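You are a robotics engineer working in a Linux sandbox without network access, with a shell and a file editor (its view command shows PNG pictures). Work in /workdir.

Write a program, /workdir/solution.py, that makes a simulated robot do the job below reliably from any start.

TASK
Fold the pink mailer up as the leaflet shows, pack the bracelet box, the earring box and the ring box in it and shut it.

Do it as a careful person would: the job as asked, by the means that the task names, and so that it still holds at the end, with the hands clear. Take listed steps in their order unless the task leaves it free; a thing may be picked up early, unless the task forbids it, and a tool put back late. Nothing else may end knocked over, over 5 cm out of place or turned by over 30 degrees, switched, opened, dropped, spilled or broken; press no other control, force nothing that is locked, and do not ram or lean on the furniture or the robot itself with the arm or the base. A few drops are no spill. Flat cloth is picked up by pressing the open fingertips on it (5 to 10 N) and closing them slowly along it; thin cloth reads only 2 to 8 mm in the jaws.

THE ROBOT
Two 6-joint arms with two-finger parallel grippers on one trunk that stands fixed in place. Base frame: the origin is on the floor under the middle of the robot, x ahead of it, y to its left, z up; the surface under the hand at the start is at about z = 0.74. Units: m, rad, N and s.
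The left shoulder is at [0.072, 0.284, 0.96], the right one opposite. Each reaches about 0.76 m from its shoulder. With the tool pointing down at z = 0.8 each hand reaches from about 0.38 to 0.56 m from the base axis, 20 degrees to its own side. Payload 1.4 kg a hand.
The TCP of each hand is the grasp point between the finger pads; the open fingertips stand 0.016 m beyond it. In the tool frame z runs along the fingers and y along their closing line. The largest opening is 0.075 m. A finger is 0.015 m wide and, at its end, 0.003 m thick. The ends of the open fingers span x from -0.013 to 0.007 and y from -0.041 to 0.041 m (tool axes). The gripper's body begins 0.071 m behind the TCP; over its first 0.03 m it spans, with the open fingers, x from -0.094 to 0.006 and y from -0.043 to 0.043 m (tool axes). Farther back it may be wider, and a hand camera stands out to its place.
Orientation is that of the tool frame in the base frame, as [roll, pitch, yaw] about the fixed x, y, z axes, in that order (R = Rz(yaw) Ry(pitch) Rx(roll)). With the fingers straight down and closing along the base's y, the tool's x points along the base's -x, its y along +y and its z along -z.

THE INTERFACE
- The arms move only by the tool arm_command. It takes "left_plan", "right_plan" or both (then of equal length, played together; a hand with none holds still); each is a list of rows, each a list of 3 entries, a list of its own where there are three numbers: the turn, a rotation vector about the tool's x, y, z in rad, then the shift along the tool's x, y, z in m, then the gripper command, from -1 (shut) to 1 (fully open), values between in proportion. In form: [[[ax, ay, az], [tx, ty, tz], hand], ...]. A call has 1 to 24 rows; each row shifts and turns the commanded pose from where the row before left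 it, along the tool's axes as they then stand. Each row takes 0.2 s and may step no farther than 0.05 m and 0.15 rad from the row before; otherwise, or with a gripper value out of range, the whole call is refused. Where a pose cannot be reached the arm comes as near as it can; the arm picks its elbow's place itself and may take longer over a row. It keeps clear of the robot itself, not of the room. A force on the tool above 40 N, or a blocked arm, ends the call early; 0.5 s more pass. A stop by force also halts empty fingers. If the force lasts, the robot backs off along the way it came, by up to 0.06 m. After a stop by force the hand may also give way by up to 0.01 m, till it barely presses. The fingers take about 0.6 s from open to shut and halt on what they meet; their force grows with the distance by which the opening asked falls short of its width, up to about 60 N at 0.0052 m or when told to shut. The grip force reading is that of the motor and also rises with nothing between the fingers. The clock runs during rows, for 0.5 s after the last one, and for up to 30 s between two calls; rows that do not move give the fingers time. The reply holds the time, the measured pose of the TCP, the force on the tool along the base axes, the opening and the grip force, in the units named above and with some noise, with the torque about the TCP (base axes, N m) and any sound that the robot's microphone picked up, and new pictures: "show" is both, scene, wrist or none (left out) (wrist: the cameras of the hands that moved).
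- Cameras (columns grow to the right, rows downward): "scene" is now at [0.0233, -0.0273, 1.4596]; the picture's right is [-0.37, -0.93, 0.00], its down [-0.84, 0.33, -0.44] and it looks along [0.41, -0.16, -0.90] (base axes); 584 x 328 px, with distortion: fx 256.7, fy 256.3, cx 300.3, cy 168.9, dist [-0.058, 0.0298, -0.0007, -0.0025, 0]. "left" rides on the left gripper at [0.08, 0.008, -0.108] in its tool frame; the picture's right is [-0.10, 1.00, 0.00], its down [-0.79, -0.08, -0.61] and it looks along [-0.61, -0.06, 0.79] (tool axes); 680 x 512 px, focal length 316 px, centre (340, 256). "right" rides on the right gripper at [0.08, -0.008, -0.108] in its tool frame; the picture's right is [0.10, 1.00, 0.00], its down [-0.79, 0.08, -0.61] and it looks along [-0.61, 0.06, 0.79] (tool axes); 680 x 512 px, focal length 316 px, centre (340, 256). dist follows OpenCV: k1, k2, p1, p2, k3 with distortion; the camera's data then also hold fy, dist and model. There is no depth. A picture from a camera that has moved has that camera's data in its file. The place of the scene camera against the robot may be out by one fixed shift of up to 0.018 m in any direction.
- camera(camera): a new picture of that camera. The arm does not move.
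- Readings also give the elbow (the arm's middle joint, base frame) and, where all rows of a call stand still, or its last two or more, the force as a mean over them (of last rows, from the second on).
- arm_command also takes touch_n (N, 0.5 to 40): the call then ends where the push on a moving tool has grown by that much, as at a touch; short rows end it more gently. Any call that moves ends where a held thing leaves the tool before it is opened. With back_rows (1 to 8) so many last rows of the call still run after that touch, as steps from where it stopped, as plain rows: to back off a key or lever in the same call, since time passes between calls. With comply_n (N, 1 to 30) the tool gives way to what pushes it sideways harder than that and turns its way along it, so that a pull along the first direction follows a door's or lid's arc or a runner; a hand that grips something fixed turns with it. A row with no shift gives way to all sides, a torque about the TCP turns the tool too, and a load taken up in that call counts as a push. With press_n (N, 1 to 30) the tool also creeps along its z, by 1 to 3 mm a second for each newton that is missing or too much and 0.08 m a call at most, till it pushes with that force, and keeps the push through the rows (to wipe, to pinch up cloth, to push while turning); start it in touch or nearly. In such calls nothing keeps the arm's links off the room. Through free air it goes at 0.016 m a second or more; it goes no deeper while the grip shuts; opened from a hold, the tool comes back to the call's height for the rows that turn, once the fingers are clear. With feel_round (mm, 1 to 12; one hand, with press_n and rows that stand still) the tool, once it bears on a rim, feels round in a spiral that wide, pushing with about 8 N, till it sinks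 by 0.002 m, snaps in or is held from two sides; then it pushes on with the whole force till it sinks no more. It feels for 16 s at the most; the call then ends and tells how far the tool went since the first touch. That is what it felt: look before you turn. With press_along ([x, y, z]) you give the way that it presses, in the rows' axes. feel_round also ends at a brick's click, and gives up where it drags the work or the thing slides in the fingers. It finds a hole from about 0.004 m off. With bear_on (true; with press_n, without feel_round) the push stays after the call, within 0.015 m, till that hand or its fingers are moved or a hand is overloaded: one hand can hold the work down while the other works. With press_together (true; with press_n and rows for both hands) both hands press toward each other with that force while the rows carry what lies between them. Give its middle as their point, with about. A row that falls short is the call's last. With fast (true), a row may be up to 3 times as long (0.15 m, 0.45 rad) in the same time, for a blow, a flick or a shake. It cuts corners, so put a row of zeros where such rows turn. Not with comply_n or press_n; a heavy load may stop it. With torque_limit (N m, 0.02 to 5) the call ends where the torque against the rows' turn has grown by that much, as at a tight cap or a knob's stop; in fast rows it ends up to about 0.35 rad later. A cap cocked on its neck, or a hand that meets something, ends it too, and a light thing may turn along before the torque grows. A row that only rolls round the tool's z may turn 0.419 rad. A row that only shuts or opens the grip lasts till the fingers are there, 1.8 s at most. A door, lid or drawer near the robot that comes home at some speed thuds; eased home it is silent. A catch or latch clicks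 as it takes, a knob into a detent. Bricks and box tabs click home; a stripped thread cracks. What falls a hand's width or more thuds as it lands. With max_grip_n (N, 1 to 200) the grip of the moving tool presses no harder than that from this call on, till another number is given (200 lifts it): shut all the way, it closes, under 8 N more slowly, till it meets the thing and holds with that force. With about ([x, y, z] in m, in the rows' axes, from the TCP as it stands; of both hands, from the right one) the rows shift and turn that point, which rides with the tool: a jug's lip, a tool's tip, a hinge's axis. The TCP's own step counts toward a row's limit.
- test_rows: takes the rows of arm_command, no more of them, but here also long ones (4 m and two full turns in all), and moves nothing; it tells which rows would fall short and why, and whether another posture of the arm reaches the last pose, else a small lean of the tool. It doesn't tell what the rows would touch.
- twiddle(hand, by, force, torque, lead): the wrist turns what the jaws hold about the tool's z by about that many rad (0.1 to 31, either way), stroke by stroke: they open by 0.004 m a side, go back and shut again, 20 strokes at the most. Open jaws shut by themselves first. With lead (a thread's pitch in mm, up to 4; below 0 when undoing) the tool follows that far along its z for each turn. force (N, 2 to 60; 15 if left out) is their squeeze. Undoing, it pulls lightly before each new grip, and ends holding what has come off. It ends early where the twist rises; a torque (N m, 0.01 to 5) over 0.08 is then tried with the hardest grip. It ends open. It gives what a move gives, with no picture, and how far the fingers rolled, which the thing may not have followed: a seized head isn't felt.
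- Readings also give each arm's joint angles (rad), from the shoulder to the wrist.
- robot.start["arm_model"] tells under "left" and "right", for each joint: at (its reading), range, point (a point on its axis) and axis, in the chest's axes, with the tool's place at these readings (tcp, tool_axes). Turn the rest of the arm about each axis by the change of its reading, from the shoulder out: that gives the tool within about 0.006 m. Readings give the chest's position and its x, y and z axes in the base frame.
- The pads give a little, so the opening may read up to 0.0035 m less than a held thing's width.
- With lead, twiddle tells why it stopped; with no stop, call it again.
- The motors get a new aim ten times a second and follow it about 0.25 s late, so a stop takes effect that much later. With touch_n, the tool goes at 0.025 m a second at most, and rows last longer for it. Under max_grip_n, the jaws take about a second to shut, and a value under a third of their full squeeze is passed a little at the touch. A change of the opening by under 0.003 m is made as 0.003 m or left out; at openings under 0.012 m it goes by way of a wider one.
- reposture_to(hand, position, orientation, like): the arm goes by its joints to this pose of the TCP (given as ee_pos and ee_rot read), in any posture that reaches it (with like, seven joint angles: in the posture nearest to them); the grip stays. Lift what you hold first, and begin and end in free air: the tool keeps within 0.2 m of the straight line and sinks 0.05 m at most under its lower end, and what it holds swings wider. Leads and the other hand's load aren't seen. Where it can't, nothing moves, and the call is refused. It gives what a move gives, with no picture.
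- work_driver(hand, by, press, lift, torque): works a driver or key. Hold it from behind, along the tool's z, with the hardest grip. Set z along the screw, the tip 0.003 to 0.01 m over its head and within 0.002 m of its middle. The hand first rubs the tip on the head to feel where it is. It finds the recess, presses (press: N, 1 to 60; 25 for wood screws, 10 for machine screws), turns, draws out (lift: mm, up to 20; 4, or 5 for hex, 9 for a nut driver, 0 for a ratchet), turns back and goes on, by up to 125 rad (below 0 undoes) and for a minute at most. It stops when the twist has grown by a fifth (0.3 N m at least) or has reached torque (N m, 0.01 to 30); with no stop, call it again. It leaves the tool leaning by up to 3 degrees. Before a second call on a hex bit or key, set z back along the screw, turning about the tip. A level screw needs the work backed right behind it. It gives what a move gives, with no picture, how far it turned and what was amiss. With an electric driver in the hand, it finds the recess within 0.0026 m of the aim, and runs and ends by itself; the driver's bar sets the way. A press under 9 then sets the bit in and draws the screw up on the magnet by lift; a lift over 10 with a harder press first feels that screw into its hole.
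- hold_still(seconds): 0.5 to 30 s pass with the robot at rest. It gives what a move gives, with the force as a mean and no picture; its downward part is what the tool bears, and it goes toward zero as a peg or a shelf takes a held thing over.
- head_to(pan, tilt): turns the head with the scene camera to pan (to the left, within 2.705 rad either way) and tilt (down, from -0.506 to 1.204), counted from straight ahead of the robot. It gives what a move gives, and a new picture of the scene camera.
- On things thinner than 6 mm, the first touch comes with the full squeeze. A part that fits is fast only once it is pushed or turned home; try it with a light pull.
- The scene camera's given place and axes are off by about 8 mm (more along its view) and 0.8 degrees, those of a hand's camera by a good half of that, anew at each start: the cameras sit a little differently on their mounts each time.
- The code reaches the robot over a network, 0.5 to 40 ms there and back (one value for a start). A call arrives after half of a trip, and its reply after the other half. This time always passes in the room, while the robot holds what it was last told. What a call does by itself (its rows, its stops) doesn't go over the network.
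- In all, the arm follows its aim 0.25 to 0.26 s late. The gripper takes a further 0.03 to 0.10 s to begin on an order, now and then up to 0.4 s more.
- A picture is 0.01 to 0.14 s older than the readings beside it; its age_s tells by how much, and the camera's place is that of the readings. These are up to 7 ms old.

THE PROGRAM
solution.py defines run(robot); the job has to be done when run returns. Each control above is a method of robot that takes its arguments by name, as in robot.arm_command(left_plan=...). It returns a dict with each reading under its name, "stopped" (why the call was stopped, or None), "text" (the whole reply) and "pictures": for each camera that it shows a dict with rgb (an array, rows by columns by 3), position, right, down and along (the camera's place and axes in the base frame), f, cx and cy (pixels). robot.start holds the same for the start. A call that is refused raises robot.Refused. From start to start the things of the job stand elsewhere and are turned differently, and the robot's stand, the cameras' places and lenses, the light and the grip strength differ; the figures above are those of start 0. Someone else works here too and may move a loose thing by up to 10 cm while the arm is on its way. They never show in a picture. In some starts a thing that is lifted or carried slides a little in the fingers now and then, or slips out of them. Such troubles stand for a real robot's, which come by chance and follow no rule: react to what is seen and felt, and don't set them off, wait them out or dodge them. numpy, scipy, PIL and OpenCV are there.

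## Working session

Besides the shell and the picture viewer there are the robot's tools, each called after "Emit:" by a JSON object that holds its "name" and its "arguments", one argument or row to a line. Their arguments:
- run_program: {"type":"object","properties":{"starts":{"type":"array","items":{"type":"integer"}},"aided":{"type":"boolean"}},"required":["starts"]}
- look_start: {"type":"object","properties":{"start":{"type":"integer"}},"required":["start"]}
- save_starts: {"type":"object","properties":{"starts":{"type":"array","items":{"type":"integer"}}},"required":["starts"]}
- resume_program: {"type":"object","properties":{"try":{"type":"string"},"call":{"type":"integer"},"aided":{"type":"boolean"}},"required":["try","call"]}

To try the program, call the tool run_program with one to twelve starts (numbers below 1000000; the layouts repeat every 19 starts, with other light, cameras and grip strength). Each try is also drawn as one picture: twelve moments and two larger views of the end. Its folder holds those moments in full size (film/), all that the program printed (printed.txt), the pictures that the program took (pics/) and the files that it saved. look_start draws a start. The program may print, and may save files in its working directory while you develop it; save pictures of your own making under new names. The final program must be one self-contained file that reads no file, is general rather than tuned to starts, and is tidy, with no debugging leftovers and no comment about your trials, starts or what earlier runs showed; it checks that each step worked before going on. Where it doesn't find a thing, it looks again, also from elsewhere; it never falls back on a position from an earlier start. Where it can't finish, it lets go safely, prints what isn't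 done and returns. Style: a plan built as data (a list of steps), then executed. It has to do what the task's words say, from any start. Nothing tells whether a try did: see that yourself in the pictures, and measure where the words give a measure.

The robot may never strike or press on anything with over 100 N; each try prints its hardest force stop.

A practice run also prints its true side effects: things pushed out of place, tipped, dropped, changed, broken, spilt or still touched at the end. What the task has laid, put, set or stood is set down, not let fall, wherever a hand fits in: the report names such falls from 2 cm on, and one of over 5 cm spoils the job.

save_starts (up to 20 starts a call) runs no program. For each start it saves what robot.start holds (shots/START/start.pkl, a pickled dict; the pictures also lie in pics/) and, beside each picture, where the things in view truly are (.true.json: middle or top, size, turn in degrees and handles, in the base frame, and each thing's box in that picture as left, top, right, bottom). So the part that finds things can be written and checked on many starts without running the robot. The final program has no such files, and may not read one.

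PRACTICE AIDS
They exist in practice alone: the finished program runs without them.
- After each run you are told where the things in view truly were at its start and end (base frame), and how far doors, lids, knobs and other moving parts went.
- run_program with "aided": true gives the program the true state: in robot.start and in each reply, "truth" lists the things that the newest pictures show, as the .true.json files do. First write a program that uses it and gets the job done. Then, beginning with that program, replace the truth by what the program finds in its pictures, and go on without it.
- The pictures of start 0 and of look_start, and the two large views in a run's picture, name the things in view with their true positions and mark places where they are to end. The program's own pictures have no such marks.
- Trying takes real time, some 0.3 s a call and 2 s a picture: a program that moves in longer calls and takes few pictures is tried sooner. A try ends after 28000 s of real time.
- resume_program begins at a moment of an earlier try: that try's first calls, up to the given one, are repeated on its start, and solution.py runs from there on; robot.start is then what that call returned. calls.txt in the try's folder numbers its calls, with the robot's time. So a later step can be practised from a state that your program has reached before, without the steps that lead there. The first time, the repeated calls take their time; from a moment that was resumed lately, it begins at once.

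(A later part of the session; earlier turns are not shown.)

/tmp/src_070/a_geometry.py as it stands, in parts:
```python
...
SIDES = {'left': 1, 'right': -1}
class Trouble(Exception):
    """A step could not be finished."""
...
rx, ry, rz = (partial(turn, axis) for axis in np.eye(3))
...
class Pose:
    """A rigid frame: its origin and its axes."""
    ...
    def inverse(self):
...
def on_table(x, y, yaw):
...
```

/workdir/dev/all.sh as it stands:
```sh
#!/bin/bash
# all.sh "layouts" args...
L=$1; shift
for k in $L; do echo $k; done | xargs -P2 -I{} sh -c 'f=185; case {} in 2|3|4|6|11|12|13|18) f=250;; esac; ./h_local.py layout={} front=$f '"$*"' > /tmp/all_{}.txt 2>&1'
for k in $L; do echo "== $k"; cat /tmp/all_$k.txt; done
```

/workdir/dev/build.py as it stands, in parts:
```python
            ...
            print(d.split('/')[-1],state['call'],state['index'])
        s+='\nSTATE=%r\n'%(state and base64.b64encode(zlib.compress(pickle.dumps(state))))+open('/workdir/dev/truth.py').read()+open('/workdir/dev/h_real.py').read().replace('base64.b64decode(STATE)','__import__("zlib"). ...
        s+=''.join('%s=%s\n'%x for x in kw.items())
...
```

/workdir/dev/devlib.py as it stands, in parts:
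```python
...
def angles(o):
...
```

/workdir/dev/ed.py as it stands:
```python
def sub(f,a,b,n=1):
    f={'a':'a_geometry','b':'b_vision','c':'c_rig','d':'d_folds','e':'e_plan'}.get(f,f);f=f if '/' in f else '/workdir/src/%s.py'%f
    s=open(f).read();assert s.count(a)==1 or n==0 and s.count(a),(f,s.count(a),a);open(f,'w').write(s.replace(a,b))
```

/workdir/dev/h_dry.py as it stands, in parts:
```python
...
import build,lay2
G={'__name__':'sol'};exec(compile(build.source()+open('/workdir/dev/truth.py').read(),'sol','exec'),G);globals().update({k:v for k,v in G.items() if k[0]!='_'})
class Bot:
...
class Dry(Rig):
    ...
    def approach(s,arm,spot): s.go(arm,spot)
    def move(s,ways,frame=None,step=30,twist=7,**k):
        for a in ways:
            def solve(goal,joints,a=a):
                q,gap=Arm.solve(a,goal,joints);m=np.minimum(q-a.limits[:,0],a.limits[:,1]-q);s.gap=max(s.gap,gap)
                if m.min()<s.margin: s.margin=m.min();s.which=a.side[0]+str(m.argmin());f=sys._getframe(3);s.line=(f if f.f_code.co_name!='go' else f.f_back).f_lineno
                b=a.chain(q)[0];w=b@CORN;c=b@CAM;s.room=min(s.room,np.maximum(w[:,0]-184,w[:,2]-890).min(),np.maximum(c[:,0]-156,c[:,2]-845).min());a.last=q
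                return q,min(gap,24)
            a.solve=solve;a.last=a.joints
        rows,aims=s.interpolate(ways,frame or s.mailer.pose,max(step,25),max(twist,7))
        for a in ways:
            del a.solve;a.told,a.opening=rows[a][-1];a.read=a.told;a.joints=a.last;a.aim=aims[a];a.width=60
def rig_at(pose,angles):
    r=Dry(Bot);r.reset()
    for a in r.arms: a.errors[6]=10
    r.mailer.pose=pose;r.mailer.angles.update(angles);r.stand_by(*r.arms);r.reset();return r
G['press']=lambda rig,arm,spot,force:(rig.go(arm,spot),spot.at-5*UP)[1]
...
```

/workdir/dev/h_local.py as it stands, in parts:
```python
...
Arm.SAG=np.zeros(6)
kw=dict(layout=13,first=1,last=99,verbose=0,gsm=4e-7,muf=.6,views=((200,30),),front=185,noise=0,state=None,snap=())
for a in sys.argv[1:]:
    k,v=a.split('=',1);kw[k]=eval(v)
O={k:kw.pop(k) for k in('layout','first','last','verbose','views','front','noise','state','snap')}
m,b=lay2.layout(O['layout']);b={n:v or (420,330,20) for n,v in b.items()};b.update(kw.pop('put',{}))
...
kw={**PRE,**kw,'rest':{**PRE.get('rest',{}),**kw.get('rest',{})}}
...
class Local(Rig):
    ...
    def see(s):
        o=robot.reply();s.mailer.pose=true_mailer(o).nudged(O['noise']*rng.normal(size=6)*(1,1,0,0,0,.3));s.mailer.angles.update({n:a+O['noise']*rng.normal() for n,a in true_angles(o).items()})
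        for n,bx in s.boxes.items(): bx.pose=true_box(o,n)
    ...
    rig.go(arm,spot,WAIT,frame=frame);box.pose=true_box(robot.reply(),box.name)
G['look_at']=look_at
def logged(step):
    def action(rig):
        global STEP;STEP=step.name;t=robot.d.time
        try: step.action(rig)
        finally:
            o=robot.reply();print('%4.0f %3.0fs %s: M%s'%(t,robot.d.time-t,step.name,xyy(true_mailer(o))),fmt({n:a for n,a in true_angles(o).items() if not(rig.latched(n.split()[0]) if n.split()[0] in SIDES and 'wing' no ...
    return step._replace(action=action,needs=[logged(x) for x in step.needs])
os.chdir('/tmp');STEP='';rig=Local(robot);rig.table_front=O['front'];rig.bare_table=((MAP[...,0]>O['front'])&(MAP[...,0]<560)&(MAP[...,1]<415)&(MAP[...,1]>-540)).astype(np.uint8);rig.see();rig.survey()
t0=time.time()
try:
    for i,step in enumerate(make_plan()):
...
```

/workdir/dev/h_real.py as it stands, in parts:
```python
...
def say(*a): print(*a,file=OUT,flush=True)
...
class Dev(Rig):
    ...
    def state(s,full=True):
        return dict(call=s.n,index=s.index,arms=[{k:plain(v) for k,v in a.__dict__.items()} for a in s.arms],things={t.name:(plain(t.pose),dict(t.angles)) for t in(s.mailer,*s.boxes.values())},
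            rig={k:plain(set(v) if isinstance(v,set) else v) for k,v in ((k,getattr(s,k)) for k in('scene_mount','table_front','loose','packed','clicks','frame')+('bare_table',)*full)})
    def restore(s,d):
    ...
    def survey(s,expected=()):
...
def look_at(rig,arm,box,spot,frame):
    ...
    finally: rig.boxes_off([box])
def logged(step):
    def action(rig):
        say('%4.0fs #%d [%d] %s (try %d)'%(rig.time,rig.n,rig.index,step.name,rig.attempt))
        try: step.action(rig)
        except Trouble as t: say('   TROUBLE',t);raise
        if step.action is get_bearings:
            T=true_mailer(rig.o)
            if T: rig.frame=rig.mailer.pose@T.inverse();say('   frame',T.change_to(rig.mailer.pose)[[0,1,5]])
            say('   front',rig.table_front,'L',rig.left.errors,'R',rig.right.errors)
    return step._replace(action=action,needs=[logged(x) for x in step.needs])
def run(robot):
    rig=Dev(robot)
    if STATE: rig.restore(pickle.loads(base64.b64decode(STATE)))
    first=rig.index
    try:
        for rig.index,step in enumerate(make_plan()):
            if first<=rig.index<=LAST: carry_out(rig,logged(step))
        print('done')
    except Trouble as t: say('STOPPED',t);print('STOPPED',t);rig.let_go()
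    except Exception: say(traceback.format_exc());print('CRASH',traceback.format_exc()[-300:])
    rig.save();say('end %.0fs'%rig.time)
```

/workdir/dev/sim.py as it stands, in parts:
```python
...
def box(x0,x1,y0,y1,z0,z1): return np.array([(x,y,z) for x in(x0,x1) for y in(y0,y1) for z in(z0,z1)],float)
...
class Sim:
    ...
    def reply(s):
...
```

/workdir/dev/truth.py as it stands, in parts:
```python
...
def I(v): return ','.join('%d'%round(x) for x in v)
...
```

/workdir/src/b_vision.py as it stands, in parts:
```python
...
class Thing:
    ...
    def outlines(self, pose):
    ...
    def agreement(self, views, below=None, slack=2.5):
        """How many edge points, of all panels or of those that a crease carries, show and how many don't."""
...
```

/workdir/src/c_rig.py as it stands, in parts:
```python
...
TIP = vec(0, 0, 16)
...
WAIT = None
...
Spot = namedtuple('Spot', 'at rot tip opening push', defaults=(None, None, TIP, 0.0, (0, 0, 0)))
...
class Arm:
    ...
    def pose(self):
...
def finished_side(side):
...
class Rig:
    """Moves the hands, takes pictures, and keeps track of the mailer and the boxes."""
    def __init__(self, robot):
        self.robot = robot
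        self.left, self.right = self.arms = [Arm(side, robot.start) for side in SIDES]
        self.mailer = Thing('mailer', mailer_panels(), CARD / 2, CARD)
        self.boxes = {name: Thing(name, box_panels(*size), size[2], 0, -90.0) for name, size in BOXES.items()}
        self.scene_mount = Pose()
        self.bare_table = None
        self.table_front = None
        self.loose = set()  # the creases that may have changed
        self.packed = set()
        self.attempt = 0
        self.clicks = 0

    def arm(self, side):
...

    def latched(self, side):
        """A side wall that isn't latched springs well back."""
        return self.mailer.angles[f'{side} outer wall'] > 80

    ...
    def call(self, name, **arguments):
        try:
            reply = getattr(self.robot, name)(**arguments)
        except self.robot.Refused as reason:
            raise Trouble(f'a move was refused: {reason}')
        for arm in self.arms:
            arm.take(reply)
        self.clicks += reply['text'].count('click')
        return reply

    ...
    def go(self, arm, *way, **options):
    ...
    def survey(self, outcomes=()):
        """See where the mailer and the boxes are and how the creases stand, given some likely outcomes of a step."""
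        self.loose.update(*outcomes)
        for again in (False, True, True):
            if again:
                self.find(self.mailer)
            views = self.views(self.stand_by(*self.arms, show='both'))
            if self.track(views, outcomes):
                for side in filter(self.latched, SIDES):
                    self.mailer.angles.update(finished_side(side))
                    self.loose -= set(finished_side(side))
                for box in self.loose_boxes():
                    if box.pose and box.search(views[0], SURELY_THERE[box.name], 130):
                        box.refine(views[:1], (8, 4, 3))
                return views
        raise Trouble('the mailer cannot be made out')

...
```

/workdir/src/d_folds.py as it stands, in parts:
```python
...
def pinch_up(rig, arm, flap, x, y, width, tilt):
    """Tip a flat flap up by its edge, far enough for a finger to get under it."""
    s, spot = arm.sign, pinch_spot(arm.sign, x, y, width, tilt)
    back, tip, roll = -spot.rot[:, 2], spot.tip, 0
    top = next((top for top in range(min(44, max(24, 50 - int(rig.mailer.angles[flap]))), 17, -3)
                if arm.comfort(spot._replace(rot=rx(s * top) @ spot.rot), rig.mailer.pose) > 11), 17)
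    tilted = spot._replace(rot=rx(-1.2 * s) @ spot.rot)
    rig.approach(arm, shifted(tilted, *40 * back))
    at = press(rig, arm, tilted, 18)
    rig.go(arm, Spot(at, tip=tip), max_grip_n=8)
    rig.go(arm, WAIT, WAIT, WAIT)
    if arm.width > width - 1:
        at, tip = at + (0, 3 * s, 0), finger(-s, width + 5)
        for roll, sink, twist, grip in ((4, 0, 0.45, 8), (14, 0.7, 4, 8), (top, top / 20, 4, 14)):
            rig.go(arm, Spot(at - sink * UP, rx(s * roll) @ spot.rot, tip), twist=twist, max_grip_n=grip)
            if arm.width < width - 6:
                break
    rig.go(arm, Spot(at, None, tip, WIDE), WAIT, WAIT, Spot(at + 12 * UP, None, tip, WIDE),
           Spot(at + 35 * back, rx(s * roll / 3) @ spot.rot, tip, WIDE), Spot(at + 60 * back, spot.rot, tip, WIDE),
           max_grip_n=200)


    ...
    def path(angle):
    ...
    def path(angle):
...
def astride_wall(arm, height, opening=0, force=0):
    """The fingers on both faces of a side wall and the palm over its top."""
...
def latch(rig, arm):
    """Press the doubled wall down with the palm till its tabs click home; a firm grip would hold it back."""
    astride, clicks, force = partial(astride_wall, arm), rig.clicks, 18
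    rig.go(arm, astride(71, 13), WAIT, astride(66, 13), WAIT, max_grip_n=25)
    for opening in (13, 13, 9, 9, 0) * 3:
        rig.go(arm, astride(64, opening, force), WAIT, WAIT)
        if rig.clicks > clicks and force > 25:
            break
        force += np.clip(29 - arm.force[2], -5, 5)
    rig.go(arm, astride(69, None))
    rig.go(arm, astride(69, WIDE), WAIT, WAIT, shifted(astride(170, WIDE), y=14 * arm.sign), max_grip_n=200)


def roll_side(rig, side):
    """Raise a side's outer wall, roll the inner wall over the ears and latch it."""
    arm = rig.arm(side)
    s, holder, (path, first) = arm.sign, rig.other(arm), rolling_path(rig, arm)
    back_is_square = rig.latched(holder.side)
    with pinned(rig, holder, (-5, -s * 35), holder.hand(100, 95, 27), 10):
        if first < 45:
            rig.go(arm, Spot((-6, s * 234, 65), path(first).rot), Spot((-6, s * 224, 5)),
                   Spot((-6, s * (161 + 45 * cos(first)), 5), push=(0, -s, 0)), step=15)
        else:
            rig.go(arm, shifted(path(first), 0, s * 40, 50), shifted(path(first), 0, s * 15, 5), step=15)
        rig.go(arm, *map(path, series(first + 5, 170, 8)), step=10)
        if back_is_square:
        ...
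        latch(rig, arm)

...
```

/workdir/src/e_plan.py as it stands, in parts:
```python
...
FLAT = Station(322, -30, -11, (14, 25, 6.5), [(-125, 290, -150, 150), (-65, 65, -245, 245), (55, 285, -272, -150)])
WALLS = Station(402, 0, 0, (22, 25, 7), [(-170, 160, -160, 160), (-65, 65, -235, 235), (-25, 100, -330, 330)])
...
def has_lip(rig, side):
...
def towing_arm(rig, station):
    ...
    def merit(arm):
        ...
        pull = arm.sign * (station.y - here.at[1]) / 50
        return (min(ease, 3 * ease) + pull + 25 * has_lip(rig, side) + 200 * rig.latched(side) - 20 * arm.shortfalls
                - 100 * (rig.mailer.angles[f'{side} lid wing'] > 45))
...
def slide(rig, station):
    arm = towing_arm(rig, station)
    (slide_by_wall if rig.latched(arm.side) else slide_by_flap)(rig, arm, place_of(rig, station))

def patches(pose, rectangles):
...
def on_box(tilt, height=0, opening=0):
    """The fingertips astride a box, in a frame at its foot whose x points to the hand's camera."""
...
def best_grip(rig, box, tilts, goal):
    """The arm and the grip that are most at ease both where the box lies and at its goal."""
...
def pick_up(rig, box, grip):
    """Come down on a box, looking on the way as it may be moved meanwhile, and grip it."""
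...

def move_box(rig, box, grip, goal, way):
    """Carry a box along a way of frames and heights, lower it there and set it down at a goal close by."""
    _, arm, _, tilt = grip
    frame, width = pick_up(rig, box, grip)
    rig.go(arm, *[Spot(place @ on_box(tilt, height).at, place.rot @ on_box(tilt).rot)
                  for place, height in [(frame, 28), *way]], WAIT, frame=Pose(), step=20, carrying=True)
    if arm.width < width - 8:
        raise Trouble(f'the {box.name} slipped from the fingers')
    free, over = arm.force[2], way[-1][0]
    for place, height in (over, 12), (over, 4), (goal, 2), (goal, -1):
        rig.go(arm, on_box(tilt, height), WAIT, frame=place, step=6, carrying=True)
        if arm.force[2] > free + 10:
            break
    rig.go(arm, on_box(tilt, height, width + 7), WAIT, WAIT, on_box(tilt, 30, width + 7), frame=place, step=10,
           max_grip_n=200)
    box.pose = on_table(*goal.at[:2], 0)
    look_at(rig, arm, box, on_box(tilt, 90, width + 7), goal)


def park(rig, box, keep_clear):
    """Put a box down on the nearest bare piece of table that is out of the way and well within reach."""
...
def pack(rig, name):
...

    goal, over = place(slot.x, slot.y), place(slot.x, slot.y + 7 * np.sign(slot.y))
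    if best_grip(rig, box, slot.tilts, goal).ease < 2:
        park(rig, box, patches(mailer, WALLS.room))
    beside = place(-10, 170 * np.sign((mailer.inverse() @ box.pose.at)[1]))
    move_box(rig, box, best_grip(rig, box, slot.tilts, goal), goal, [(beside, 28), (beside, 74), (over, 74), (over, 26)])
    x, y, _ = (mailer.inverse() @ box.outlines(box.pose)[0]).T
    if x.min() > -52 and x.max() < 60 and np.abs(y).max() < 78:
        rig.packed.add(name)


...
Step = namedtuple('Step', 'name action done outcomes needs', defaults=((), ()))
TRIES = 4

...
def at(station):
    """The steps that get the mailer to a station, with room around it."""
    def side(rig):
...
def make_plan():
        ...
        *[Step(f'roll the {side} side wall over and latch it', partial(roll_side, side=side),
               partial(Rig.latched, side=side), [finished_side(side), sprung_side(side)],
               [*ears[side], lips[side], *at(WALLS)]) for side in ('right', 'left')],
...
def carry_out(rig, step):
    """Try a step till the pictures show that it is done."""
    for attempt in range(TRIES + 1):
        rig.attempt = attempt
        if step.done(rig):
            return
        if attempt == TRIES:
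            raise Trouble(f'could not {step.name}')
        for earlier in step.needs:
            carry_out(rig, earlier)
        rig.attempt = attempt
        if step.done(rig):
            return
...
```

```bash
cd /workdir/dev; cat > /tmp/e2.py <<'E'
import sys;sys.path.insert(0,'/workdir/dev')
from ed import sub
sub('c',"""        self.packed = set()
        self.attempt = 0
        self.clicks = 0
""","""        self.latched = set()
        self.packed = set()
        self.attempt = 0
        self.clicked = False
""")
sub('c',"""    def latched(self, side):
        \"\"\"A side wall that isn't latched springs well back.\"\"\"
        return""","""    def upright(self, side):
        return""")
sub('c',"self.clicks += reply['text'].count('click')","self.clicked |= 'click' in reply['text']")
sub('c',"""                for side in filter(self.latched, SIDES):
                    self.mailer.angles.update(finished_side(side))
                    self.loose -= set(finished_side(side))
""","""                for side in SIDES:
                    if self.clicked and self.upright(side) and side not in self.latched:
                        self.latched.add(side)
                        self.mailer.angles.update(finished_side(side))
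                        self.loose -= set(finished_side(side))
                        self.clicked = False
""")
sub('d',"""    \"\"\"Press the doubled wall down with the palm till its tabs click home; a firm grip would hold it back.\"\"\"
    astride, clicks, force = partial(astride_wall, arm), rig.clicks, 18
    rig.go(arm, astride(71, 13), WAIT, astride(66, 13), WAIT, max_grip_n=25)
    for opening in (13, 13, 9, 9, 0) * 3:
        rig.go(arm, astride(64, opening, force), WAIT, WAIT)
        if rig.clicks > clicks and force > 25:
            break
""","""    \"\"\"Bear on the doubled wall with the palm: squeezing brings the tabs to their slots, easing lets them click in.\"\"\"
    astride, force = partial(astride_wall, arm), 18
    rig.go(arm, astride(71, 13), WAIT, astride(66, 13), WAIT)
    for squeeze, opening in [(30, 13), *product((30, 55, 40, 55, 30), (9, 0, 13, 13))]:
        rig.go(arm, astride(64, opening, force), WAIT, WAIT, max_grip_n=squeeze)
        if rig.clicked:
            break
""")
sub('d',"""    back_is_square = rig.latched(holder.side)
""","""    if rig.upright(side):
        rig.go(arm, astride_wall(arm, 170, 40), astride_wall(arm, 71, 40))
        return latch(rig, arm)
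    back_is_square = holder.side in rig.latched
""")
sub('e',"200 * rig.latched(side)","200 * (side in rig.latched)")
sub('e',"slide_by_wall if rig.latched(arm.side) else","slide_by_wall if arm.side in rig.latched else")
sub('e',"""               partial(Rig.latched, side=side), [finished_side""","""               lambda rig, side=side: side in rig.latched, [finished_side""")
# pinch: vary the tilt
sub('d',"tilted = spot._replace(rot=rx(-1.2 * s) @ spot.rot)","tilted = spot._replace(rot=rx(-s * (1.2, 2.2, 0.7, 3)[rig.attempt]) @ spot.rot)")
# tries
sub('e',"TRIES = 4","TRIES = 8")
sub('e',"""    for attempt in range(TRIES + 1):
        rig.attempt = attempt
        if step.done(rig):
            return
        if attempt == TRIES:
            raise Trouble(f'could not {step.name}')
        for earlier in step.needs:
            carry_out(rig, earlier)
        rig.attempt = attempt
""","""    for attempt in range(TRIES + 1):
        rig.attempt = attempt % 4
        if step.done(rig):
            return
        if attempt == TRIES:
            raise Trouble(f'could not {step.name}')
        for earlier in step.needs:
            carry_out(rig, earlier)
        rig.attempt = attempt % 4
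""")
# boxes
sub('e',"""def move_box(rig, box, grip, goal, way):
    \"\"\"Carry a box along a way of frames and heights, lower it there and set it down at a goal close by.\"\"\"
    _, arm, _, tilt = grip
    frame, width = pick_up(rig, box, grip)
    rig.go(arm, *[Spot(place @ on_box(tilt, height).at, place.rot @ on_box(tilt).rot)
                  for place, height in [(frame, 28), *way]], WAIT, frame=Pose(), step=20, carrying=True)
    if arm.width < width - 8:
        raise Trouble(f'the {box.name} slipped from the fingers')
    free, over = arm.force[2], way[-1][0]
    for place, height in (over, 12), (over, 4), (goal, 2), (goal, -1):
        rig.go(arm, on_box(tilt, height), WAIT, frame=place, step=6, carrying=True)
        if arm.force[2] > free + 10:
            break
    rig.go(arm, on_box(tilt, height, width + 7), WAIT, WAIT, on_box(tilt, 30, width + 7), frame=place, step=10,
           max_grip_n=200)
    box.pose = on_table(*goal.at[:2], 0)
    look_at(rig, arm, box, on_box(tilt, 90, width + 7), goal)
""","""def slippage(box, views, grasp, held):
    \"\"\"How far a carried box has slid along the fingers' faces.\"\"\"
    def score(slid):
        box.pose = grasp @ Pose((slid, 0, 0)) @ held
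        return np.subtract(*box.agreement(views, slack=1.5)) - abs(slid) / 4

    slid, box.pose = max(range(-24, 25, 2), key=score), None
    return slid


def move_box(rig, box, grip, goal, way):
    \"\"\"Carry a box along a way of frames and heights, lower it there and set it down at a goal close by.\"\"\"
    _, arm, _, tilt = grip
    frame, width = pick_up(rig, box, grip)
    held, box.pose, (over, top) = frame.inverse() @ box.pose, None, way[-1]
    spots = [Spot(place @ on_box(tilt, height).at, place.rot @ on_box(tilt).rot) for place, height in [(frame, 28), *way]]
    views = rig.views(rig.go(arm, *spots, WAIT, frame=Pose(), step=20, carrying=True, show='wrist'))
    if arm.width < width - 8:
        raise Trouble(f'the {box.name} slipped from the fingers')
    grasp = arm.pose @ Pose(on_box(tilt).at - on_box(tilt).rot @ TIP, on_box(tilt).rot).inverse()
    back = Pose((-slippage(box, views, grasp, held), 0, 0))
    rig.go(arm, on_box(tilt, top), on_box(tilt, 26), WAIT, frame=over @ back, step=15, carrying=True)
    free = arm.force[2]
    for place, height in (over, 12), (over, 4), (goal, 2), (goal, -1):
        rig.go(arm, on_box(tilt, height), WAIT, frame=place @ back, step=6, carrying=True)
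        if arm.force[2] > free + 10:
            break
    rig.go(arm, on_box(tilt, height, width + 7), WAIT, WAIT, on_box(tilt, 30, width + 7), frame=place @ back, step=10,
           max_grip_n=200)
    box.pose = on_table(*goal.at[:2], 0)
    look_at(rig, arm, box, on_box(tilt, 90, width + 7), goal @ back)
""")
sub('e',"""    goal, over = place(slot.x, slot.y), place(slot.x, slot.y + 7 * np.sign(slot.y))
    if best_grip(rig, box, slot.tilts, goal).ease < 2:
        park(rig, box, patches(mailer, WALLS.room))
    beside = place(-10, 170 * np.sign((mailer.inverse() @ box.pose.at)[1]))
    move_box(rig, box, best_grip(rig, box, slot.tilts, goal), goal, [(beside, 28), (beside, 74), (over, 74), (over, 26)])
    x, y, _ = (mailer.inverse() @ box.outlines(box.pose)[0]).T
    if x.min() > -52 and x.max() < 60 and np.abs(y).max() < 78:
        rig.packed.add(name)
""","""    def inside():
        return all(np.abs(mailer.inverse() @ box.pose.at)[:2] < (50, 75))

    goal, over = place(slot.x, slot.y), place(slot.x, slot.y + 7 * np.sign(slot.y))
    if not inside():
        if best_grip(rig, box, slot.tilts, goal).ease < 2:
            park(rig, box, patches(mailer, WALLS.room))
        beside = place(-10, 170 * np.sign((mailer.inverse() @ box.pose.at)[1]))
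        move_box(rig, box, best_grip(rig, box, slot.tilts, goal), goal, [(beside, 28), (beside, 74), (over, 74)])
    if inside():
        rig.packed.add(name)
""")
H='/workdir/dev/h_real.py'
sub(H,"'packed','clicks','frame')","'packed','clicked','latched','frame')")
sub(H,"def logged(step):","""_slippage=slippage
def slippage(box,views,grasp,held):
    r=_slippage(box,views,grasp,held)
    try:
        t=next(t for t in RIG.o['truth'] if t['name']==box.name);say('     slippage',r,'true',I(grasp.inverse()@(RIG.frame@(1e3*np.array(t['centre'])))),t.get('tilt',''))
    except Exception: say('     slippage',r)
    return r
def logged(step):""")
sub(H,"    rig=Dev(robot)\n","    global RIG\n    RIG=rig=Dev(robot)\n")
H='/workdir/dev/h_local.py'
sub(H,"rig.latched(n.split()[0])","n.split()[0] in rig.latched")
sub(H,"G['look_at']=look_at","G['look_at']=look_at;G['slippage']=lambda *a:0")
sub(H,"rig.see();rig.survey()","rig.see()\nfor _ in kw.get('latched',()): rig.clicked=True;rig.survey()\nrig.survey()")
sub(H,"noise=0,state=None","noise=0,bias=(0,0,0),state=None")
sub(H,"'noise','state'","'noise','bias','state'")
sub(H,"*(1,1,0,0,0,.3));","*(1,1,0,0,0,.3)+np.r_[O['bias'],0,0,0]);")
sub('/workdir/dev/h_dry.py',"r.mailer.angles.update(angles);","r.mailer.angles.update(angles);r.latched={s for s in SIDES if r.upright(s)};")
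sub('/workdir/dev/h_dry.py',"    def move(s,ways,frame=None","    def views(s,r): return []\n    def move(s,ways,frame=None")
E
python3 /tmp/e2.py; grep -n "latched(\|clicks" ../src/*.py; (./h_local.py layout=13 first=10 last=10 state="'ears'" bias="(0,-5,0)" rest="{'right inner wall':24}" verbose=1 | head -12 ) > /tmp/o1.txt 2>&1 & (./h_local.py layout=13 first=10 last=11 state="'ears'" bias="(0,4,0)" rest="{'right inner wall':13}" verbose=1 | grep -v "pinned\|stand_by") > /tmp/o2.txt 2>&1; wait; cut -c1-210 /tmp/o1.txt /tmp/o2.txt
```

```text
    stand_by l(-8,216,150) F(4,0,0) w-0 r(-8,-216,151) F(1,0,1) w-0 Lbe=85 Lfe=85 Li=20 Rbe=85 Rfe=85 Ri=24 Rw=18 b=78 f=83 lid=-15 
    look_at r(19,-293,105) F(4,1,0) w65 Lbe=85 Lfe=85 Li=20 Rbe=85 Rfe=85 Ri=24 Rw=18 b=78 f=83 lid=-15 
    look_at r(19,-293,41) F(-1,1,1) w65 Lbe=85 Lfe=85 Li=20 Rbe=85 Rfe=85 Ri=24 Rw=18 b=78 f=83 lid=-15 
    pick_up r(20,-293,6) F(0,1,2) w65 Lbe=85 Lfe=85 Li=20 Rbe=85 Rfe=85 Ri=24 Rw=18 b=78 f=83 lid=-15 
    pick_up r(19,-293,6) F(0,1,2) w45 Lbe=85 Lfe=85 Li=20 Rbe=85 Rfe=85 Ri=24 Rw=18 b=78 f=83 lid=-15 Rm0~box0:4 Rm1~box0:3 Rp0~box0:3 Rp1~box0:3
    move_box r(15,-411,33) F(-4,1,1) w45 Lbe=85 Lfe=85 Li=20 Rbe=85 Rfe=85 Ri=24 Rw=18 b=78 f=83 lid=-15 Rm0~box0:4 Rm1~box0:3 Rp0~box0:5 Rp1~box0:4
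    move_box r(14,-410,32) F(-3,1,1) w45 Lbe=85 Lfe=85 Li=20 Rbe=85 Rfe=85 Ri=24 Rw=18 b=78 f=83 lid=-15 Rm0~box0:4 Rm1~box0:3 Rp0~box0:5 Rp1~box0:4
    move_box r(15,-411,18) F(0,0,2) w45 Lbe=85 Lfe=85 Li=20 Rbe=85 Rfe=85 Ri=24 Rw=18 b=77 f=83 lid=-15 Rm0~box0:4 Rm1~box0:3 Rp0~box0:5 Rp1~box0:4
    move_box r(15,-411,10) F(0,0,2) w45 Lbe=85 Lfe=85 Li=20 Rbe=85 Rfe=85 Ri=24 Rw=18 b=77 f=83 lid=-15 Rm0~box0:4 Rm1~box0:3 Rp0~box0:5 Rp1~box0:4
    move_box r(16,-411,8) F(0,0,2) w45 Lbe=85 Lfe=85 Li=20 Rbe=85 Rfe=85 Ri=24 Rw=18 b=77 f=83 lid=-15 Rm0~box0:4 Rm1~box0:3 Rp0~box0:5 Rp1~box0:4
    move_box r(16,-411,6) F(-1,0,3) w45 Lbe=85 Lfe=85 Li=20 Rbe=85 Rfe=85 Ri=24 Rw=18 b=77 f=83 lid=-15 Rm0~box0:7 Rm1~box0:7 Rp0~box0:6 Rp1~box0:5
    move_box r(14,-410,34) F(0,0,-2) w52 Lbe=85 Lfe=85 Li=20 Rbe=85 Rfe=85 Ri=24 Rw=18 b=77 f=83 lid=-15 
Traceback (most recent call last):
  File "/workdir/dev/./h_local.py", line 60, in <module>
    if O['first']<=i<=O['last']: carry_out(rig,logged(step))
                                 ~~~~~~~~~^^^^^^^^^^^^^^^^^^
  File "sol", line 1689, in carry_out
  File "/workdir/dev/./h_local.py", line 52, in action
    o=robot.reply();print('%4.0f %3.0fs %s: M%s'%(t,robot.d.time-t,step.name,xyy(true_mailer(o))),fmt({n:a for n,a in true_angles(o).items() if not(n.split()[0] in rig.latched if n.split()[0] in SIDES and 'wing
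                    ~~~~~^^^^^^^^^^^^^^^^^^^^^^^^^^^^^^^^^^^^^^^^^^^^^^^^^^^^^^^^^^^^^^^^^^^^^^^^^^^^^^^^^^^^^^^^^^^^^^^^^^^^^^^^^^^^^^^^^^^^^^^^^^^^^^^^^^^^^^^^^^^^^^^^^^^^^^^^^^^^^^^^^^^^^^^^^^^^^^^^^^^^^^^^^
BrokenPipeError: [Errno 32] Broken pipe
Exception ignored on flushing sys.stdout:
BrokenPipeError: [Errno 32] Broken pipe
    approach r(-1,-190,42) F(-3,-1,0) w69 Lbe=85 Lfe=85 Li=20 Rbe=85 Rfe=85 Ri=13 Rw=18 b=78 f=83 lid=-15 
    load r(0,-190,9) F(0,0,1) w69 Lbe=85 Lfe=85 Li=20 Rbe=85 Rfe=85 Ri=13 Rw=18 b=78 f=83 lid=-15 
    load r(1,-189,2) F(-4,-1,7) w69 Lbe=85 Lfe=85 Li=20 Rbe=85 Rfe=85 Ri=13 Rw=18 b=77 f=83 lid=-15 Rp0~row:5
    load r(1,-189,2) F(-5,-2,11) w69 Lbe=85 Lfe=85 Li=20 Rbe=85 Rfe=85 Ri=13 Rw=18 b=77 f=83 lid=-15 Rp0~row:7
    load r(1,-189,2) F(-4,-2,14) w69 Lbe=85 Lfe=85 Li=20 Rbe=85 Rfe=85 Ri=13 Rw=18 b=77 f=83 lid=-15 Rp0~row:13
    load r(2,-188,2) F(-5,-3,16) w69 Lbe=85 Lfe=85 Li=20 Rbe=85 Rfe=85 Ri=13 Rw=18 b=77 f=83 lid=-14 Rm0~table:2 Rp0~row:15
    load r(2,-188,2) F(-5,-3,17) w69 Lbe=85 Lfe=85 Li=20 Rbe=85 Rfe=85 Ri=13 Rw=18 b=76 f=83 lid=-14 Rm0~table:10 Rp0~row:14
    pinch_up r(2,-188,1) F(-4,-2,17) w63 Lbe=85 Lfe=85 Li=20 Rbe=85 Rfe=85 Ri=14 Rw=18 b=75 f=83 lid=-14 Rm0~table:25 Rm1~riw:9 Rp0~row:16
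    pinch_up r(2,-188,2) F(-2,-2,17) w62 Lbe=85 Lfe=85 Li=20 Rbe=85 Rfe=85 Ri=14 Rw=18 b=74 f=83 lid=-13 Rm1~riw:9 Rp0~row:16 Rp0~rwt:10
    pinch_up r(3,-188,4) F(-5,-4,17) w60 Lbe=85 Lfe=85 Li=20 Rbe=85 Rfe=85 Ri=20 Rt=3 Rw=18 b=73 f=83 lid=-13 Rm1~riw:9 Rp0~row:15 Rp0~rwt:10
    pinch_up r(3,-190,10) F(-4,-4,17) w54 Lbe=85 Lfe=85 Li=20 Rbe=85 Rfe=85 Ri=31 Rt=3 Rw=31 b=69 f=83 lid=-13 Rbody~rlw:4 Rm1~riw:10 Rp0~riw:4 Rp0~row:13 Rp0~rwt:14
    pinch_up r(3,-184,23) F(-4,-3,15) w48 Lbe=85 Lfe=85 Li=20 Rbe=92 Rfe=85 Ri=57 Rt=5 Rw=90 b=61 f=83 lid=-11 Rbody~rbe:3 Rbody~rlw:5 Rm1~riw:16 Rp0~riw:18 Rp0~rwt:6
    pinch_up r(0,-191,49) F(4,1,0) w75 Lbe=85 Lfe=85 Li=20 Rbe=86 Rfe=85 Ri=25 Rw=46 b=65 f=83 lid=-12 Rbody~rlw:3 Rm1~riw:4 Rp0~riw:8 Rp0~rwt:7
   3  18s lift the edge of the right inner wall: M395,12,3 Lbe=85 Lfe=85 Li=20 Rbe=86 Rfe=85 Ri=25 Rw=46 b=65 f=83 lid=-12
    look_at r(6,-315,105) F(4,0,0) w65 Lbe=85 Lfe=85 Li=20 Rbe=86 Rfe=85 Ri=25 Rw=46 b=65 f=83 lid=-12 
    look_at r(6,-315,41) F(-1,0,1) w65 Lbe=85 Lfe=85 Li=20 Rbe=86 Rfe=85 Ri=25 Rw=46 b=65 f=83 lid=-12 
    pick_up r(7,-315,6) F(0,0,2) w65 Lbe=85 Lfe=85 Li=20 Rbe=86 Rfe=85 Ri=25 Rw=46 b=65 f=83 lid=-12 
    pick_up r(7,-315,6) F(0,0,2) w45 Lbe=85 Lfe=85 Li=20 Rbe=85 Rfe=85 Ri=25 Rw=46 b=65 f=83 lid=-12 Rm0~box0:7 Rm1~box0:5 Rp0~box0:8 Rp1~box0:7
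    move_box r(-5,-432,33) F(-4,1,1) w45 Lbe=85 Lfe=85 Li=20 Rbe=85 Rfe=85 Ri=25 Rw=46 b=65 f=83 lid=-12 Rm0~box0:4 Rm1~box0:3 Rp0~box0:5 Rp1~box0:4
    move_box r(-6,-432,32) F(-3,1,1) w45 Lbe=85 Lfe=85 Li=20 Rbe=85 Rfe=85 Ri=25 Rw=46 b=65 f=83 lid=-12 Rm0~box0:4 Rm1~box0:3 Rp0~box0:5 Rp1~box0:4
    move_box r(-4,-432,18) F(0,0,2) w45 Lbe=85 Lfe=85 Li=20 Rbe=85 Rfe=85 Ri=25 Rw=46 b=65 f=83 lid=-12 Rm0~box0:4 Rm1~box0:3 Rp0~box0:5 Rp1~box0:4
    move_box r(-4,-432,10) F(0,0,2) w45 Lbe=85 Lfe=85 Li=20 Rbe=85 Rfe=85 Ri=25 Rw=46 b=65 f=83 lid=-12 Rm0~box0:4 Rm1~box0:3 Rp0~box0:5 Rp1~box0:4
    move_box r(-4,-432,8) F(0,0,2) w45 Lbe=85 Lfe=85 Li=20 Rbe=85 Rfe=85 Ri=25 Rw=46 b=65 f=83 lid=-12 Rm0~box0:4 Rm1~box0:3 Rp0~box0:5 Rp1~box0:4
    move_box r(-4,-432,6) F(-1,0,3) w45 Lbe=85 Lfe=85 Li=20 Rbe=85 Rfe=85 Ri=25 Rw=46 b=65 f=83 lid=-12 Rm0~box0:4 Rm1~box0:3 Rp0~box0:6 Rp1~box0:5
    move_box r(-6,-432,34) F(0,0,-2) w52 Lbe=85 Lfe=85 Li=20 Rbe=85 Rfe=85 Ri=25 Rw=46 b=65 f=83 lid=-12 
    look_at r(-4,-432,95) F(0,0,0) w52 Lbe=85 Lfe=85 Li=20 Rbe=85 Rfe=85 Ri=25 Rw=46 b=65 f=83 lid=-12 
    look_at l(21,343,107) F(-1,-1,2) w60 Lbe=85 Lfe=85 Li=20 Rbe=85 Rfe=85 Ri=25 Rw=46 b=65 f=83 lid=-12 
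    look_at l(20,343,41) F(0,0,1) w60 Lbe=85 Lfe=85 Li=20 Rbe=85 Rfe=85 Ri=25 Rw=46 b=65 f=83 lid=-12 
    pick_up l(21,343,7) F(0,0,2) w60 Lbe=85 Lfe=85 Li=20 Rbe=85 Rfe=85 Ri=25 Rw=46 b=65 f=83 lid=-12 
    pick_up l(21,343,7) F(0,0,2) w40 Lbe=85 Lfe=85 Li=20 Rbe=85 Rfe=85 Ri=25 Rw=46 b=65 f=83 lid=-12 Lm0~box2:3 Lm1~box2:3 Lp0~box2:3 Lp1~box2:3
    move_box l(-79,354,33) F(3,1,-2) w40 Lbe=85 Lfe=85 Li=20 Rbe=85 Rfe=85 Ri=25 Rw=46 b=65 f=83 lid=-12 Lm0~box2:5 Lm1~box2:5 Lp0~box2:3 Lp1~box2:4
    move_box l(-78,354,32) F(0,0,1) w40 Lbe=85 Lfe=85 Li=20 Rbe=85 Rfe=85 Ri=25 Rw=46 b=65 f=83 lid=-12 Lm0~box2:3 Lm1~box2:3 Lp0~box2:3 Lp1~box2:3
    move_box l(-78,354,18) F(0,0,2) w40 Lbe=85 Lfe=85 Li=20 Rbe=85 Rfe=85 Ri=25 Rw=46 b=65 f=83 lid=-12 Lm0~box2:3 Lm1~box2:3 Lp0~box2:3 Lp1~box2:3
    move_box l(-78,354,10) F(0,0,2) w40 Lbe=85 Lfe=85 Li=20 Rbe=85 Rfe=85 Ri=25 Rw=46 b=65 f=83 lid=-12 Lm0~box2:3 Lm1~box2:4 Lp0~box2:5 Lp1~box2:5
    move_box l(-78,354,8) F(0,0,2) w40 Lbe=85 Lfe=85 Li=20 Rbe=85 Rfe=85 Ri=25 Rw=46 b=65 f=83 lid=-12 Lm0~box2:3 Lm1~box2:4 Lp0~box2:5 Lp1~box2:5
    move_box l(-78,354,7) F(-2,0,5) w40 Lbe=85 Lfe=85 Li=20 Rbe=85 Rfe=85 Ri=25 Rw=46 b=65 f=83 lid=-12 Lm0~box2:3 Lm1~box2:4 Lp0~box2:5 Lp1~box2:5
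    move_box l(-81,354,34) F(0,0,-2) w47 Lbe=85 Lfe=85 Li=20 Rbe=85 Rfe=85 Ri=25 Rw=46 b=65 f=83 lid=-12 
    look_at l(-80,354,95) F(0,0,-1) w47 Lbe=85 Lfe=85 Li=20 Rbe=85 Rfe=85 Ri=25 Rw=46 b=65 f=83 lid=-12 
  23  41s move the boxes out of the way: M395,12,3 Lbe=85 Lfe=85 Li=20 Rbe=85 Rfe=85 Ri=25 Rw=46 b=65 f=83 lid=-12 Lm0~box2 Lm1~box2 Lp0~box2 Lp1~box2 Rm0~box0 Rm1~box0 Rp0~box0 Rp1~box0 416,-416,0 318,-262,86 
    bear l(-7,38,6) F(0,1,11) w-0 Lbe=85 Lfe=85 Li=20 Rbe=85 Rfe=85 Ri=25 Rw=45 b=65 f=82 lid=-12 Lp0~base:13
    roll_side r(-6,-200,5) F(4,-2,-2) w-0 Lbe=85 Lfe=85 Li=20 Rbe=85 Rfe=85 Ri=26 Rw=45 b=66 f=82 lid=-11 Lp0~base:14 Rp1~riw:0
    roll_side r(9,-80,68) F(-1,-2,6) w66 Lbe=85 Lfe=85 Li=20 Rbe=91 Rfe=90 Ri=65 Ro=91 Rt=16 Rw=45 b=66 f=82 lid=-11 Lm0~base:1 Lp0~base:15 Rp0~riw:5 Rp1~riw:1 rbe~row:1 rbe~rwt:2 rfe~row:2
    back_wall_upright l(56,73,75) F(-1,0,1) w-0 Lbe=85 Lfe=85 Li=20 Rbe=89 Rfe=89 Ri=65 Ro=90 Rt=15 Rw=45 b=66 f=82 lid=-11 Rp0~riw:3 rbe~rwt:0 rfe~row:1
    back_wall_upright l(36,73,60) F(5,2,8) w-0 Lbe=84 Lfe=85 Li=20 Lw=-6 Rbe=89 Rfe=89 Ri=64 Ro=90 Rt=16 Rw=38 b=86 f=82 lid=-14 Lbody~llw:1 Lp0~lbe:10 Rp0~riw:3 rbe~row:1 rbe~rwt:1 rfe~row:0 riw~rlw:4
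    bear l(35,73,60) F(3,2,11) w-0 Lbe=83 Lfe=85 Li=20 Lw=-9 Rbe=89 Rfe=89 Ri=64 Ro=90 Rt=15 Rw=36 b=86 f=82 lid=-11 Lbody~llw:1 Lm0~lbe:1 Lp0~lbe:10 Rp0~riw:3 rbe~row:0 rfe~row:0 riw~rlw:3
    roll_over r(24,-83,37) F(-3,-3,6) w35 Lbe=79 Lfe=85 Li=20 Lw=-11 Rbe=89 Rfe=89 Ri=105 Ro=88 Rt=37 Rw=33 b=87 f=82 lid=-10 Lbody~llw:2 Lm0~lbe:4 Lp0~lbe:8 Rm0~row:6 Rp0~riw:5 rbe~row:1 rfe~row:1 riw~rlw:2 rl
    roll_over r(26,-93,26) F(-3,-4,6) w8 Lbe=80 Lfe=85 Li=20 Lw=-12 Rbe=90 Rfe=90 Ri=127 Ro=91 Rt=52 Rw=41 b=87 f=82 lid=-9 Lbody~llw:2 Lm0~lbe:6 Lp0~lbe:6 Rm0~row:22 Rm1~row:20 Rm2~row:20 Rp0~riw:36 Rp1~riw:23
    back_wall_upright l(39,73,142) F(1,-1,0) w-0 Lbe=79 Lfe=85 Li=19 Rbe=90 Rfe=90 Ri=127 Ro=91 Rt=52 Rw=37 b=86 f=82 Lbody~llw:2 Lm0~lbe:4 Lp0~lbe:4 Rm0~row:29 Rm1~row:25 Rm2~row:23 Rp0~riw:31 Rp1~riw:23 Rp2~r
    latch r(28,-90,23) F(-3,-2,6) w13 Lbe=79 Lfe=85 Li=19 Rbe=90 Rfe=90 Ri=123 Ro=90 Rt=51 Rw=37 b=85 f=82 Rm0~row:27 Rm1~row:21 Rm2~row:11 Rp0~riw:25 Rp1~riw:20 Rp2~riw:13 rbe~riw:23 rbe~row:15 rfe~riw:15 rfe~
    latch r(28,-91,20) F(-1,-1,21) w13 Lbe=79 Lfe=85 Li=19 Rbe=90 Rfe=90 Ri=115 Ro=90 Rt=60 Rw=37 b=80 f=82 Rbody~rwt:22 Rm0~row:2 Rm1~row:2 Rm2~row:2 Rp0~riw:4 rbe~riw:2 rbe~row:2 rfe~riw:4 rfe~row:2
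    latch r(27,-93,18) F(1,-1,24) w9 Lbe=79 Lfe=85 Li=19 Rbe=90 Rfe=90 Ri=106 Ro=90 Rt=74 Rw=37 b=80 f=82 Rbody~rwt:24 Rm1~row:3 Rm2~row:9 Rp0~riw:3 Rp1~riw:1 rbe~riw:1 rbe~row:1 rbe~rwt:5 rfe~row:1
    latch r(27,-93,18) F(0,-2,29) w9 Lbe=79 Lfe=85 Li=19 Rbe=90 Rfe=90 Ri=106 Ro=90 Rt=75 Rw=37 b=80 f=82 Rbody~rwt:27 Rm0~row:3 Rm1~row:6 Rm2~row:6 Rp0~riw:2 Rp1~riw:3 Rp2~riw:4 rbe~riw:4 rbe~row:1 rbe~rwt:5 r
    latch r(26,-92,17) F(2,-1,26) w13 Lbe=79 Lfe=85 Li=19 Rbe=90 Rfe=90 Ri=95 Ro=90 Rt=85 Rw=37 b=81 f=82 Rbody~rwt:29 Rp0~riw:1 rbe~riw:1 rbe~row:1 rbe~rwt:13 rfe~riw:0 rfe~row:1
    latch r(23,-92,19) F(1,0,-3) w13 Lbe=79 Lfe=85 Li=19 Rbe=89 Rfe=89 Ri=95 Ro=90 Rt=84 Rw=37 b=81 f=82 Rbody~rwt:24 rbe~riw:1 rbe~row:1 rbe~rwt:7 rfe~riw:0 rfe~row:1
    latch r(24,-103,122) F(1,2,-1) w75 Lbe=79 Lfe=85 Li=19 Rbe=89 Rfe=89 Ri=95 Ro=90 Rt=84 Rw=37 b=81 f=82 rbe~rwt:2
  65  46s roll the right side wall over and latch it: M396,13,2 Lbe=79 Lfe=85 Li=19 Rbe=89 Rfe=89 Ri=95 Ro=90 Rt=84 Rw=37 b=81 f=82
    bear r(-7,-38,6) F(1,0,11) w-0 Lbe=79 Lfe=85 Li=19 Rbe=89 Rfe=89 Ri=95 Ro=90 Rt=84 Rw=37 b=81 f=82 Rm0~base:13 rbe~rwt:2 rfe~riw:0 rfe~row:0
    roll_side l(-6,202,5) F(3,2,-2) w-0 Lbe=79 Lfe=85 Li=19 Rbe=89 Rfe=89 Ri=95 Ro=90 Rt=84 Rw=37 b=81 f=82 lid=2 Lm1~liw:1 Rm0~base:14 rbe~rwt:2 rfe~riw:0 rfe~row:0
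    roll_side l(9,81,67) F(-2,3,6) w66 Lbe=90 Lfe=90 Li=52 Lo=91 Lt=27 Rbe=89 Rfe=89 Ri=95 Ro=90 Rt=84 Rw=37 b=81 f=82 lid=2 Lm0~liw:5 Lm1~liw:0 Rm0~base:16 Rp0~base:1 lbe~low:3 lfe~low:2 rbe~rwt:2 rfe~riw:0 rf
    roll_over l(24,76,39) F(-3,1,6) w35 Lbe=89 Lfe=89 Li=95 Lo=86 Lt=46 Rbe=89 Rfe=89 Ri=95 Ro=90 Rt=84 Rw=37 b=81 f=82 Lm0~liw:7 Lp0~low:8 Rm0~base:18 Rp0~base:5 lbe~liw:6 lbe~low:2 lfe~low:1 rbe~rwt:2 rfe~riw
    roll_over l(28,87,28) F(-1,1,4) w8 Lbe=90 Lfe=90 Li=127 Lo=91 Lt=52 Rbe=89 Rfe=89 Ri=95 Ro=90 Rt=84 Rw=37 b=81 f=82 Lm0~liw:26 Lm1~liw:20 Lm2~liw:24 Lp0~low:28 Lp1~low:24 Lp2~low:23 Rm0~base:14 Rp0~base:3 l
    latch l(30,85,25) F(-2,1,6) w13 Lbe=90 Lfe=90 Li=122 Lo=90 Lt=52 Rbe=89 Rfe=89 Ri=95 Ro=90 Rt=84 Rw=37 b=81 f=82 Lm0~liw:5 Lp0~low:4 Lp1~low:1 Rm0~base:13 Rp0~base:2 lbe~liw:6 lbe~low:9 lfe~liw:5 lfe~low:7 
    latch l(28,85,20) F(1,-1,18) w13 Lbe=89 Lfe=89 Li=113 Lo=90 Lt=62 Rbe=89 Rfe=89 Ri=95 Ro=90 Rt=84 Rw=37 b=81 f=82 Lbody~lwt:18 Lm0~liw:4 Lp0~low:5 Lp1~low:2 Lp2~low:1 Rm0~base:17 Rp0~base:4 lbe~liw:5 lbe~lo
    latch l(27,87,18) F(2,0,21) w10 Lbe=89 Lfe=89 Li=104 Lo=90 Lt=76 Rbe=89 Rfe=89 Ri=95 Ro=90 Rt=84 Rw=37 b=81 f=82 Lbody~lwt:23 Lm0~liw:3 Lm1~liw:3 Lp1~low:3 Lp2~low:7 Rm0~base:18 Rp0~base:5 lbe~liw:2 lbe~low
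    latch l(26,88,18) F(2,-1,26) w9 Lbe=89 Lfe=89 Li=102 Lo=90 Lt=78 Rbe=89 Rfe=89 Ri=95 Ro=90 Rt=84 Rw=37 b=81 f=82 Lbody~lwt:23 Lm0~liw:8 Lm1~liw:9 Lm2~liw:9 Lp0~low:2 Lp1~low:5 Lp2~low:8 Rm0~base:18 Rp0~base
    latch l(25,87,16) F(2,-1,28) w13 Lbe=90 Lfe=90 Li=95 Lo=90 Lt=85 Rbe=89 Rfe=89 Ri=95 Ro=90 Rt=84 Rw=37 b=81 f=82 lid=2 Lbody~lwt:32 Lm0~liw:1 Rm0~base:21 Rp0~base:7 lbe~liw:1 lbe~low:0 lbe~lwt:4 lfe~low:1 r
    latch l(23,90,20) F(1,-1,-3) w13 Lbe=89 Lfe=89 Li=96 Lo=90 Lt=84 Rbe=89 Rfe=89 Ri=95 Ro=90 Rt=84 Rw=37 b=81 f=82 lid=3 Lbody~lwt:31 Lm0~liw:1 Rm0~base:21 Rp0~base:6 lbe~liw:1 lbe~low:0 lbe~lwt:4 lfe~liw:1 l
    latch l(24,103,122) F(1,-2,-1) w75 Lbe=89 Lfe=89 Li=96 Lo=90 Lt=84 Rbe=89 Rfe=89 Ri=95 Ro=90 Rt=84 Rw=37 b=81 f=82 lid=3 Rm0~base:13 Rp0~base:4 lbe~low:0 lbe~lwt:1 lfe~liw:0 lfe~low:1 rbe~rwt:1 rfe~row:0
 115  34s roll the left side wall over and latch it: M399,16,2 Lbe=89 Lfe=89 Li=96 Lo=90 Lt=84 Rw=37 b=81 f=82 lid=3
end 153s real 32s
```

```bash
cd /workdir/dev; cat > /tmp/e3.py <<'E'
import sys;sys.path.insert(0,'/workdir/dev')
from ed import sub
sub('e',"""def has_lip(rig, side):
    return rig.mailer.angles[f'{side} inner wall'] >= 13
""","""def has_lip(rig, side, least=11):
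    return rig.mailer.angles[f'{side} inner wall'] >= least
""")
sub('e',"lambda rig: has_lip(rig, side(rig)), [","lambda rig: has_lip(rig, side(rig), 12.5), [")
sub('e',"*[lip._replace(needs=at(FLAT)) for lip in lips.values()],","*[lips[side]._replace(done=partial(has_lip, side=side, least=14), needs=at(FLAT)) for side in SIDES],")
E
python3 /tmp/e3.py; ./h_dry.py 0 "[(365,-30,-11),(379,-30,-11),(351,-30,-5),(308,-30,-11),(308,-55,-17)]"; ./all.sh "9 18" last=1 | cut -c1-170; ./build.py aided RESCUE=False
```

```text
                        lipR          lipL          wing        crease       bcrease          back          towL          towR
   365,-30,-11      16r3  45 @939      13l3  99 @939      12r3  99 @939      19r2  54 @1026      17r3  45 @1026       8r4  45 @1054      28l3  68 @993      25l3  21 @755
   379,-30,-11      14r3  59 @939      11l3  99 @939      14r3  99 @939      22r2  68 @1026      19r3  59 @1026       8r4  59 @1054      26l3  81 @993      23l3  35 @755
    351,-30,-5      19r3  52 @939      12l3  76 @939      21r3  99 @939      22r2  38 @1026      21r2  33 @1026       1r3  33 @1054      33r3  78 @755      32l3  40 @755
   308,-30,-11      21r3  12 @939      18l3  42 @939      23r3  71 @939      10r2  -3 @1026       5r2   1 @1026       8r4   1 @1054      33l3  36 @993      29l3  -1 @755
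   308,-55,-17      24r3  -3 @939      16l3  52 @939      26r3  66 @939       7r2   1 @1026  g4   0r2   2 @1026       8r4  -9 @1054      30r2  27 @894      30l3   3 @755
== 9
   3  39s move the boxes out of the way: M367,22,31  Rm0~box0 Rm0~box1 Rm1~box0 Rm1~box1 Rp0~box0 Rp0~box1 Rp1~box0 Rp1~box1 431,-416,0 266,-341,-90 409,324,-74
  43  19s lift an edge to pull by: M367,22,31 
  63  19s lift an edge to pull by: M368,19,32 Ri=8
  85  15s lift an edge to pull by: M369,17,32 Ri=8
 102   8s lift an edge to pull by: M370,16,32 Ri=8
 113  16s lift an edge to pull by: M371,14,32 Li=8 Ri=8
 130  16s lift an edge to pull by: M371,12,32 Li=23 Ri=8
 148  24s slide the mailer into place: M332,-35,-7 Li=26 Ri=8 Lcam~KEEP
end 175s real 52s
== 18
   3  20s move the boxes out of the way: M380,-184,-33  Lm0~box2 Lm1~box2 Lp0~box2 Lp1~box2 513,-459,5 368,-421,-77 327,290,0
  24  16s lift an edge to pull by: M381,-183,-33 Ri=7
  43  16s lift an edge to pull by: M380,-183,-32 Ri=25
  62  25s slide the mailer into place: M350,-29,-11 Ri=25 Rcam~KEEP
  89  19s lift the edge of the left inner wall: M350,-27,-12 Li=6 Ri=25
 110  11s lift the edge of the left inner wall: M350,-28,-12 Li=6 Ri=25
 123  19s lift the edge of the left inner wall: M349,-29,-12 Li=25 Ri=25
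end 144s real 39s
```

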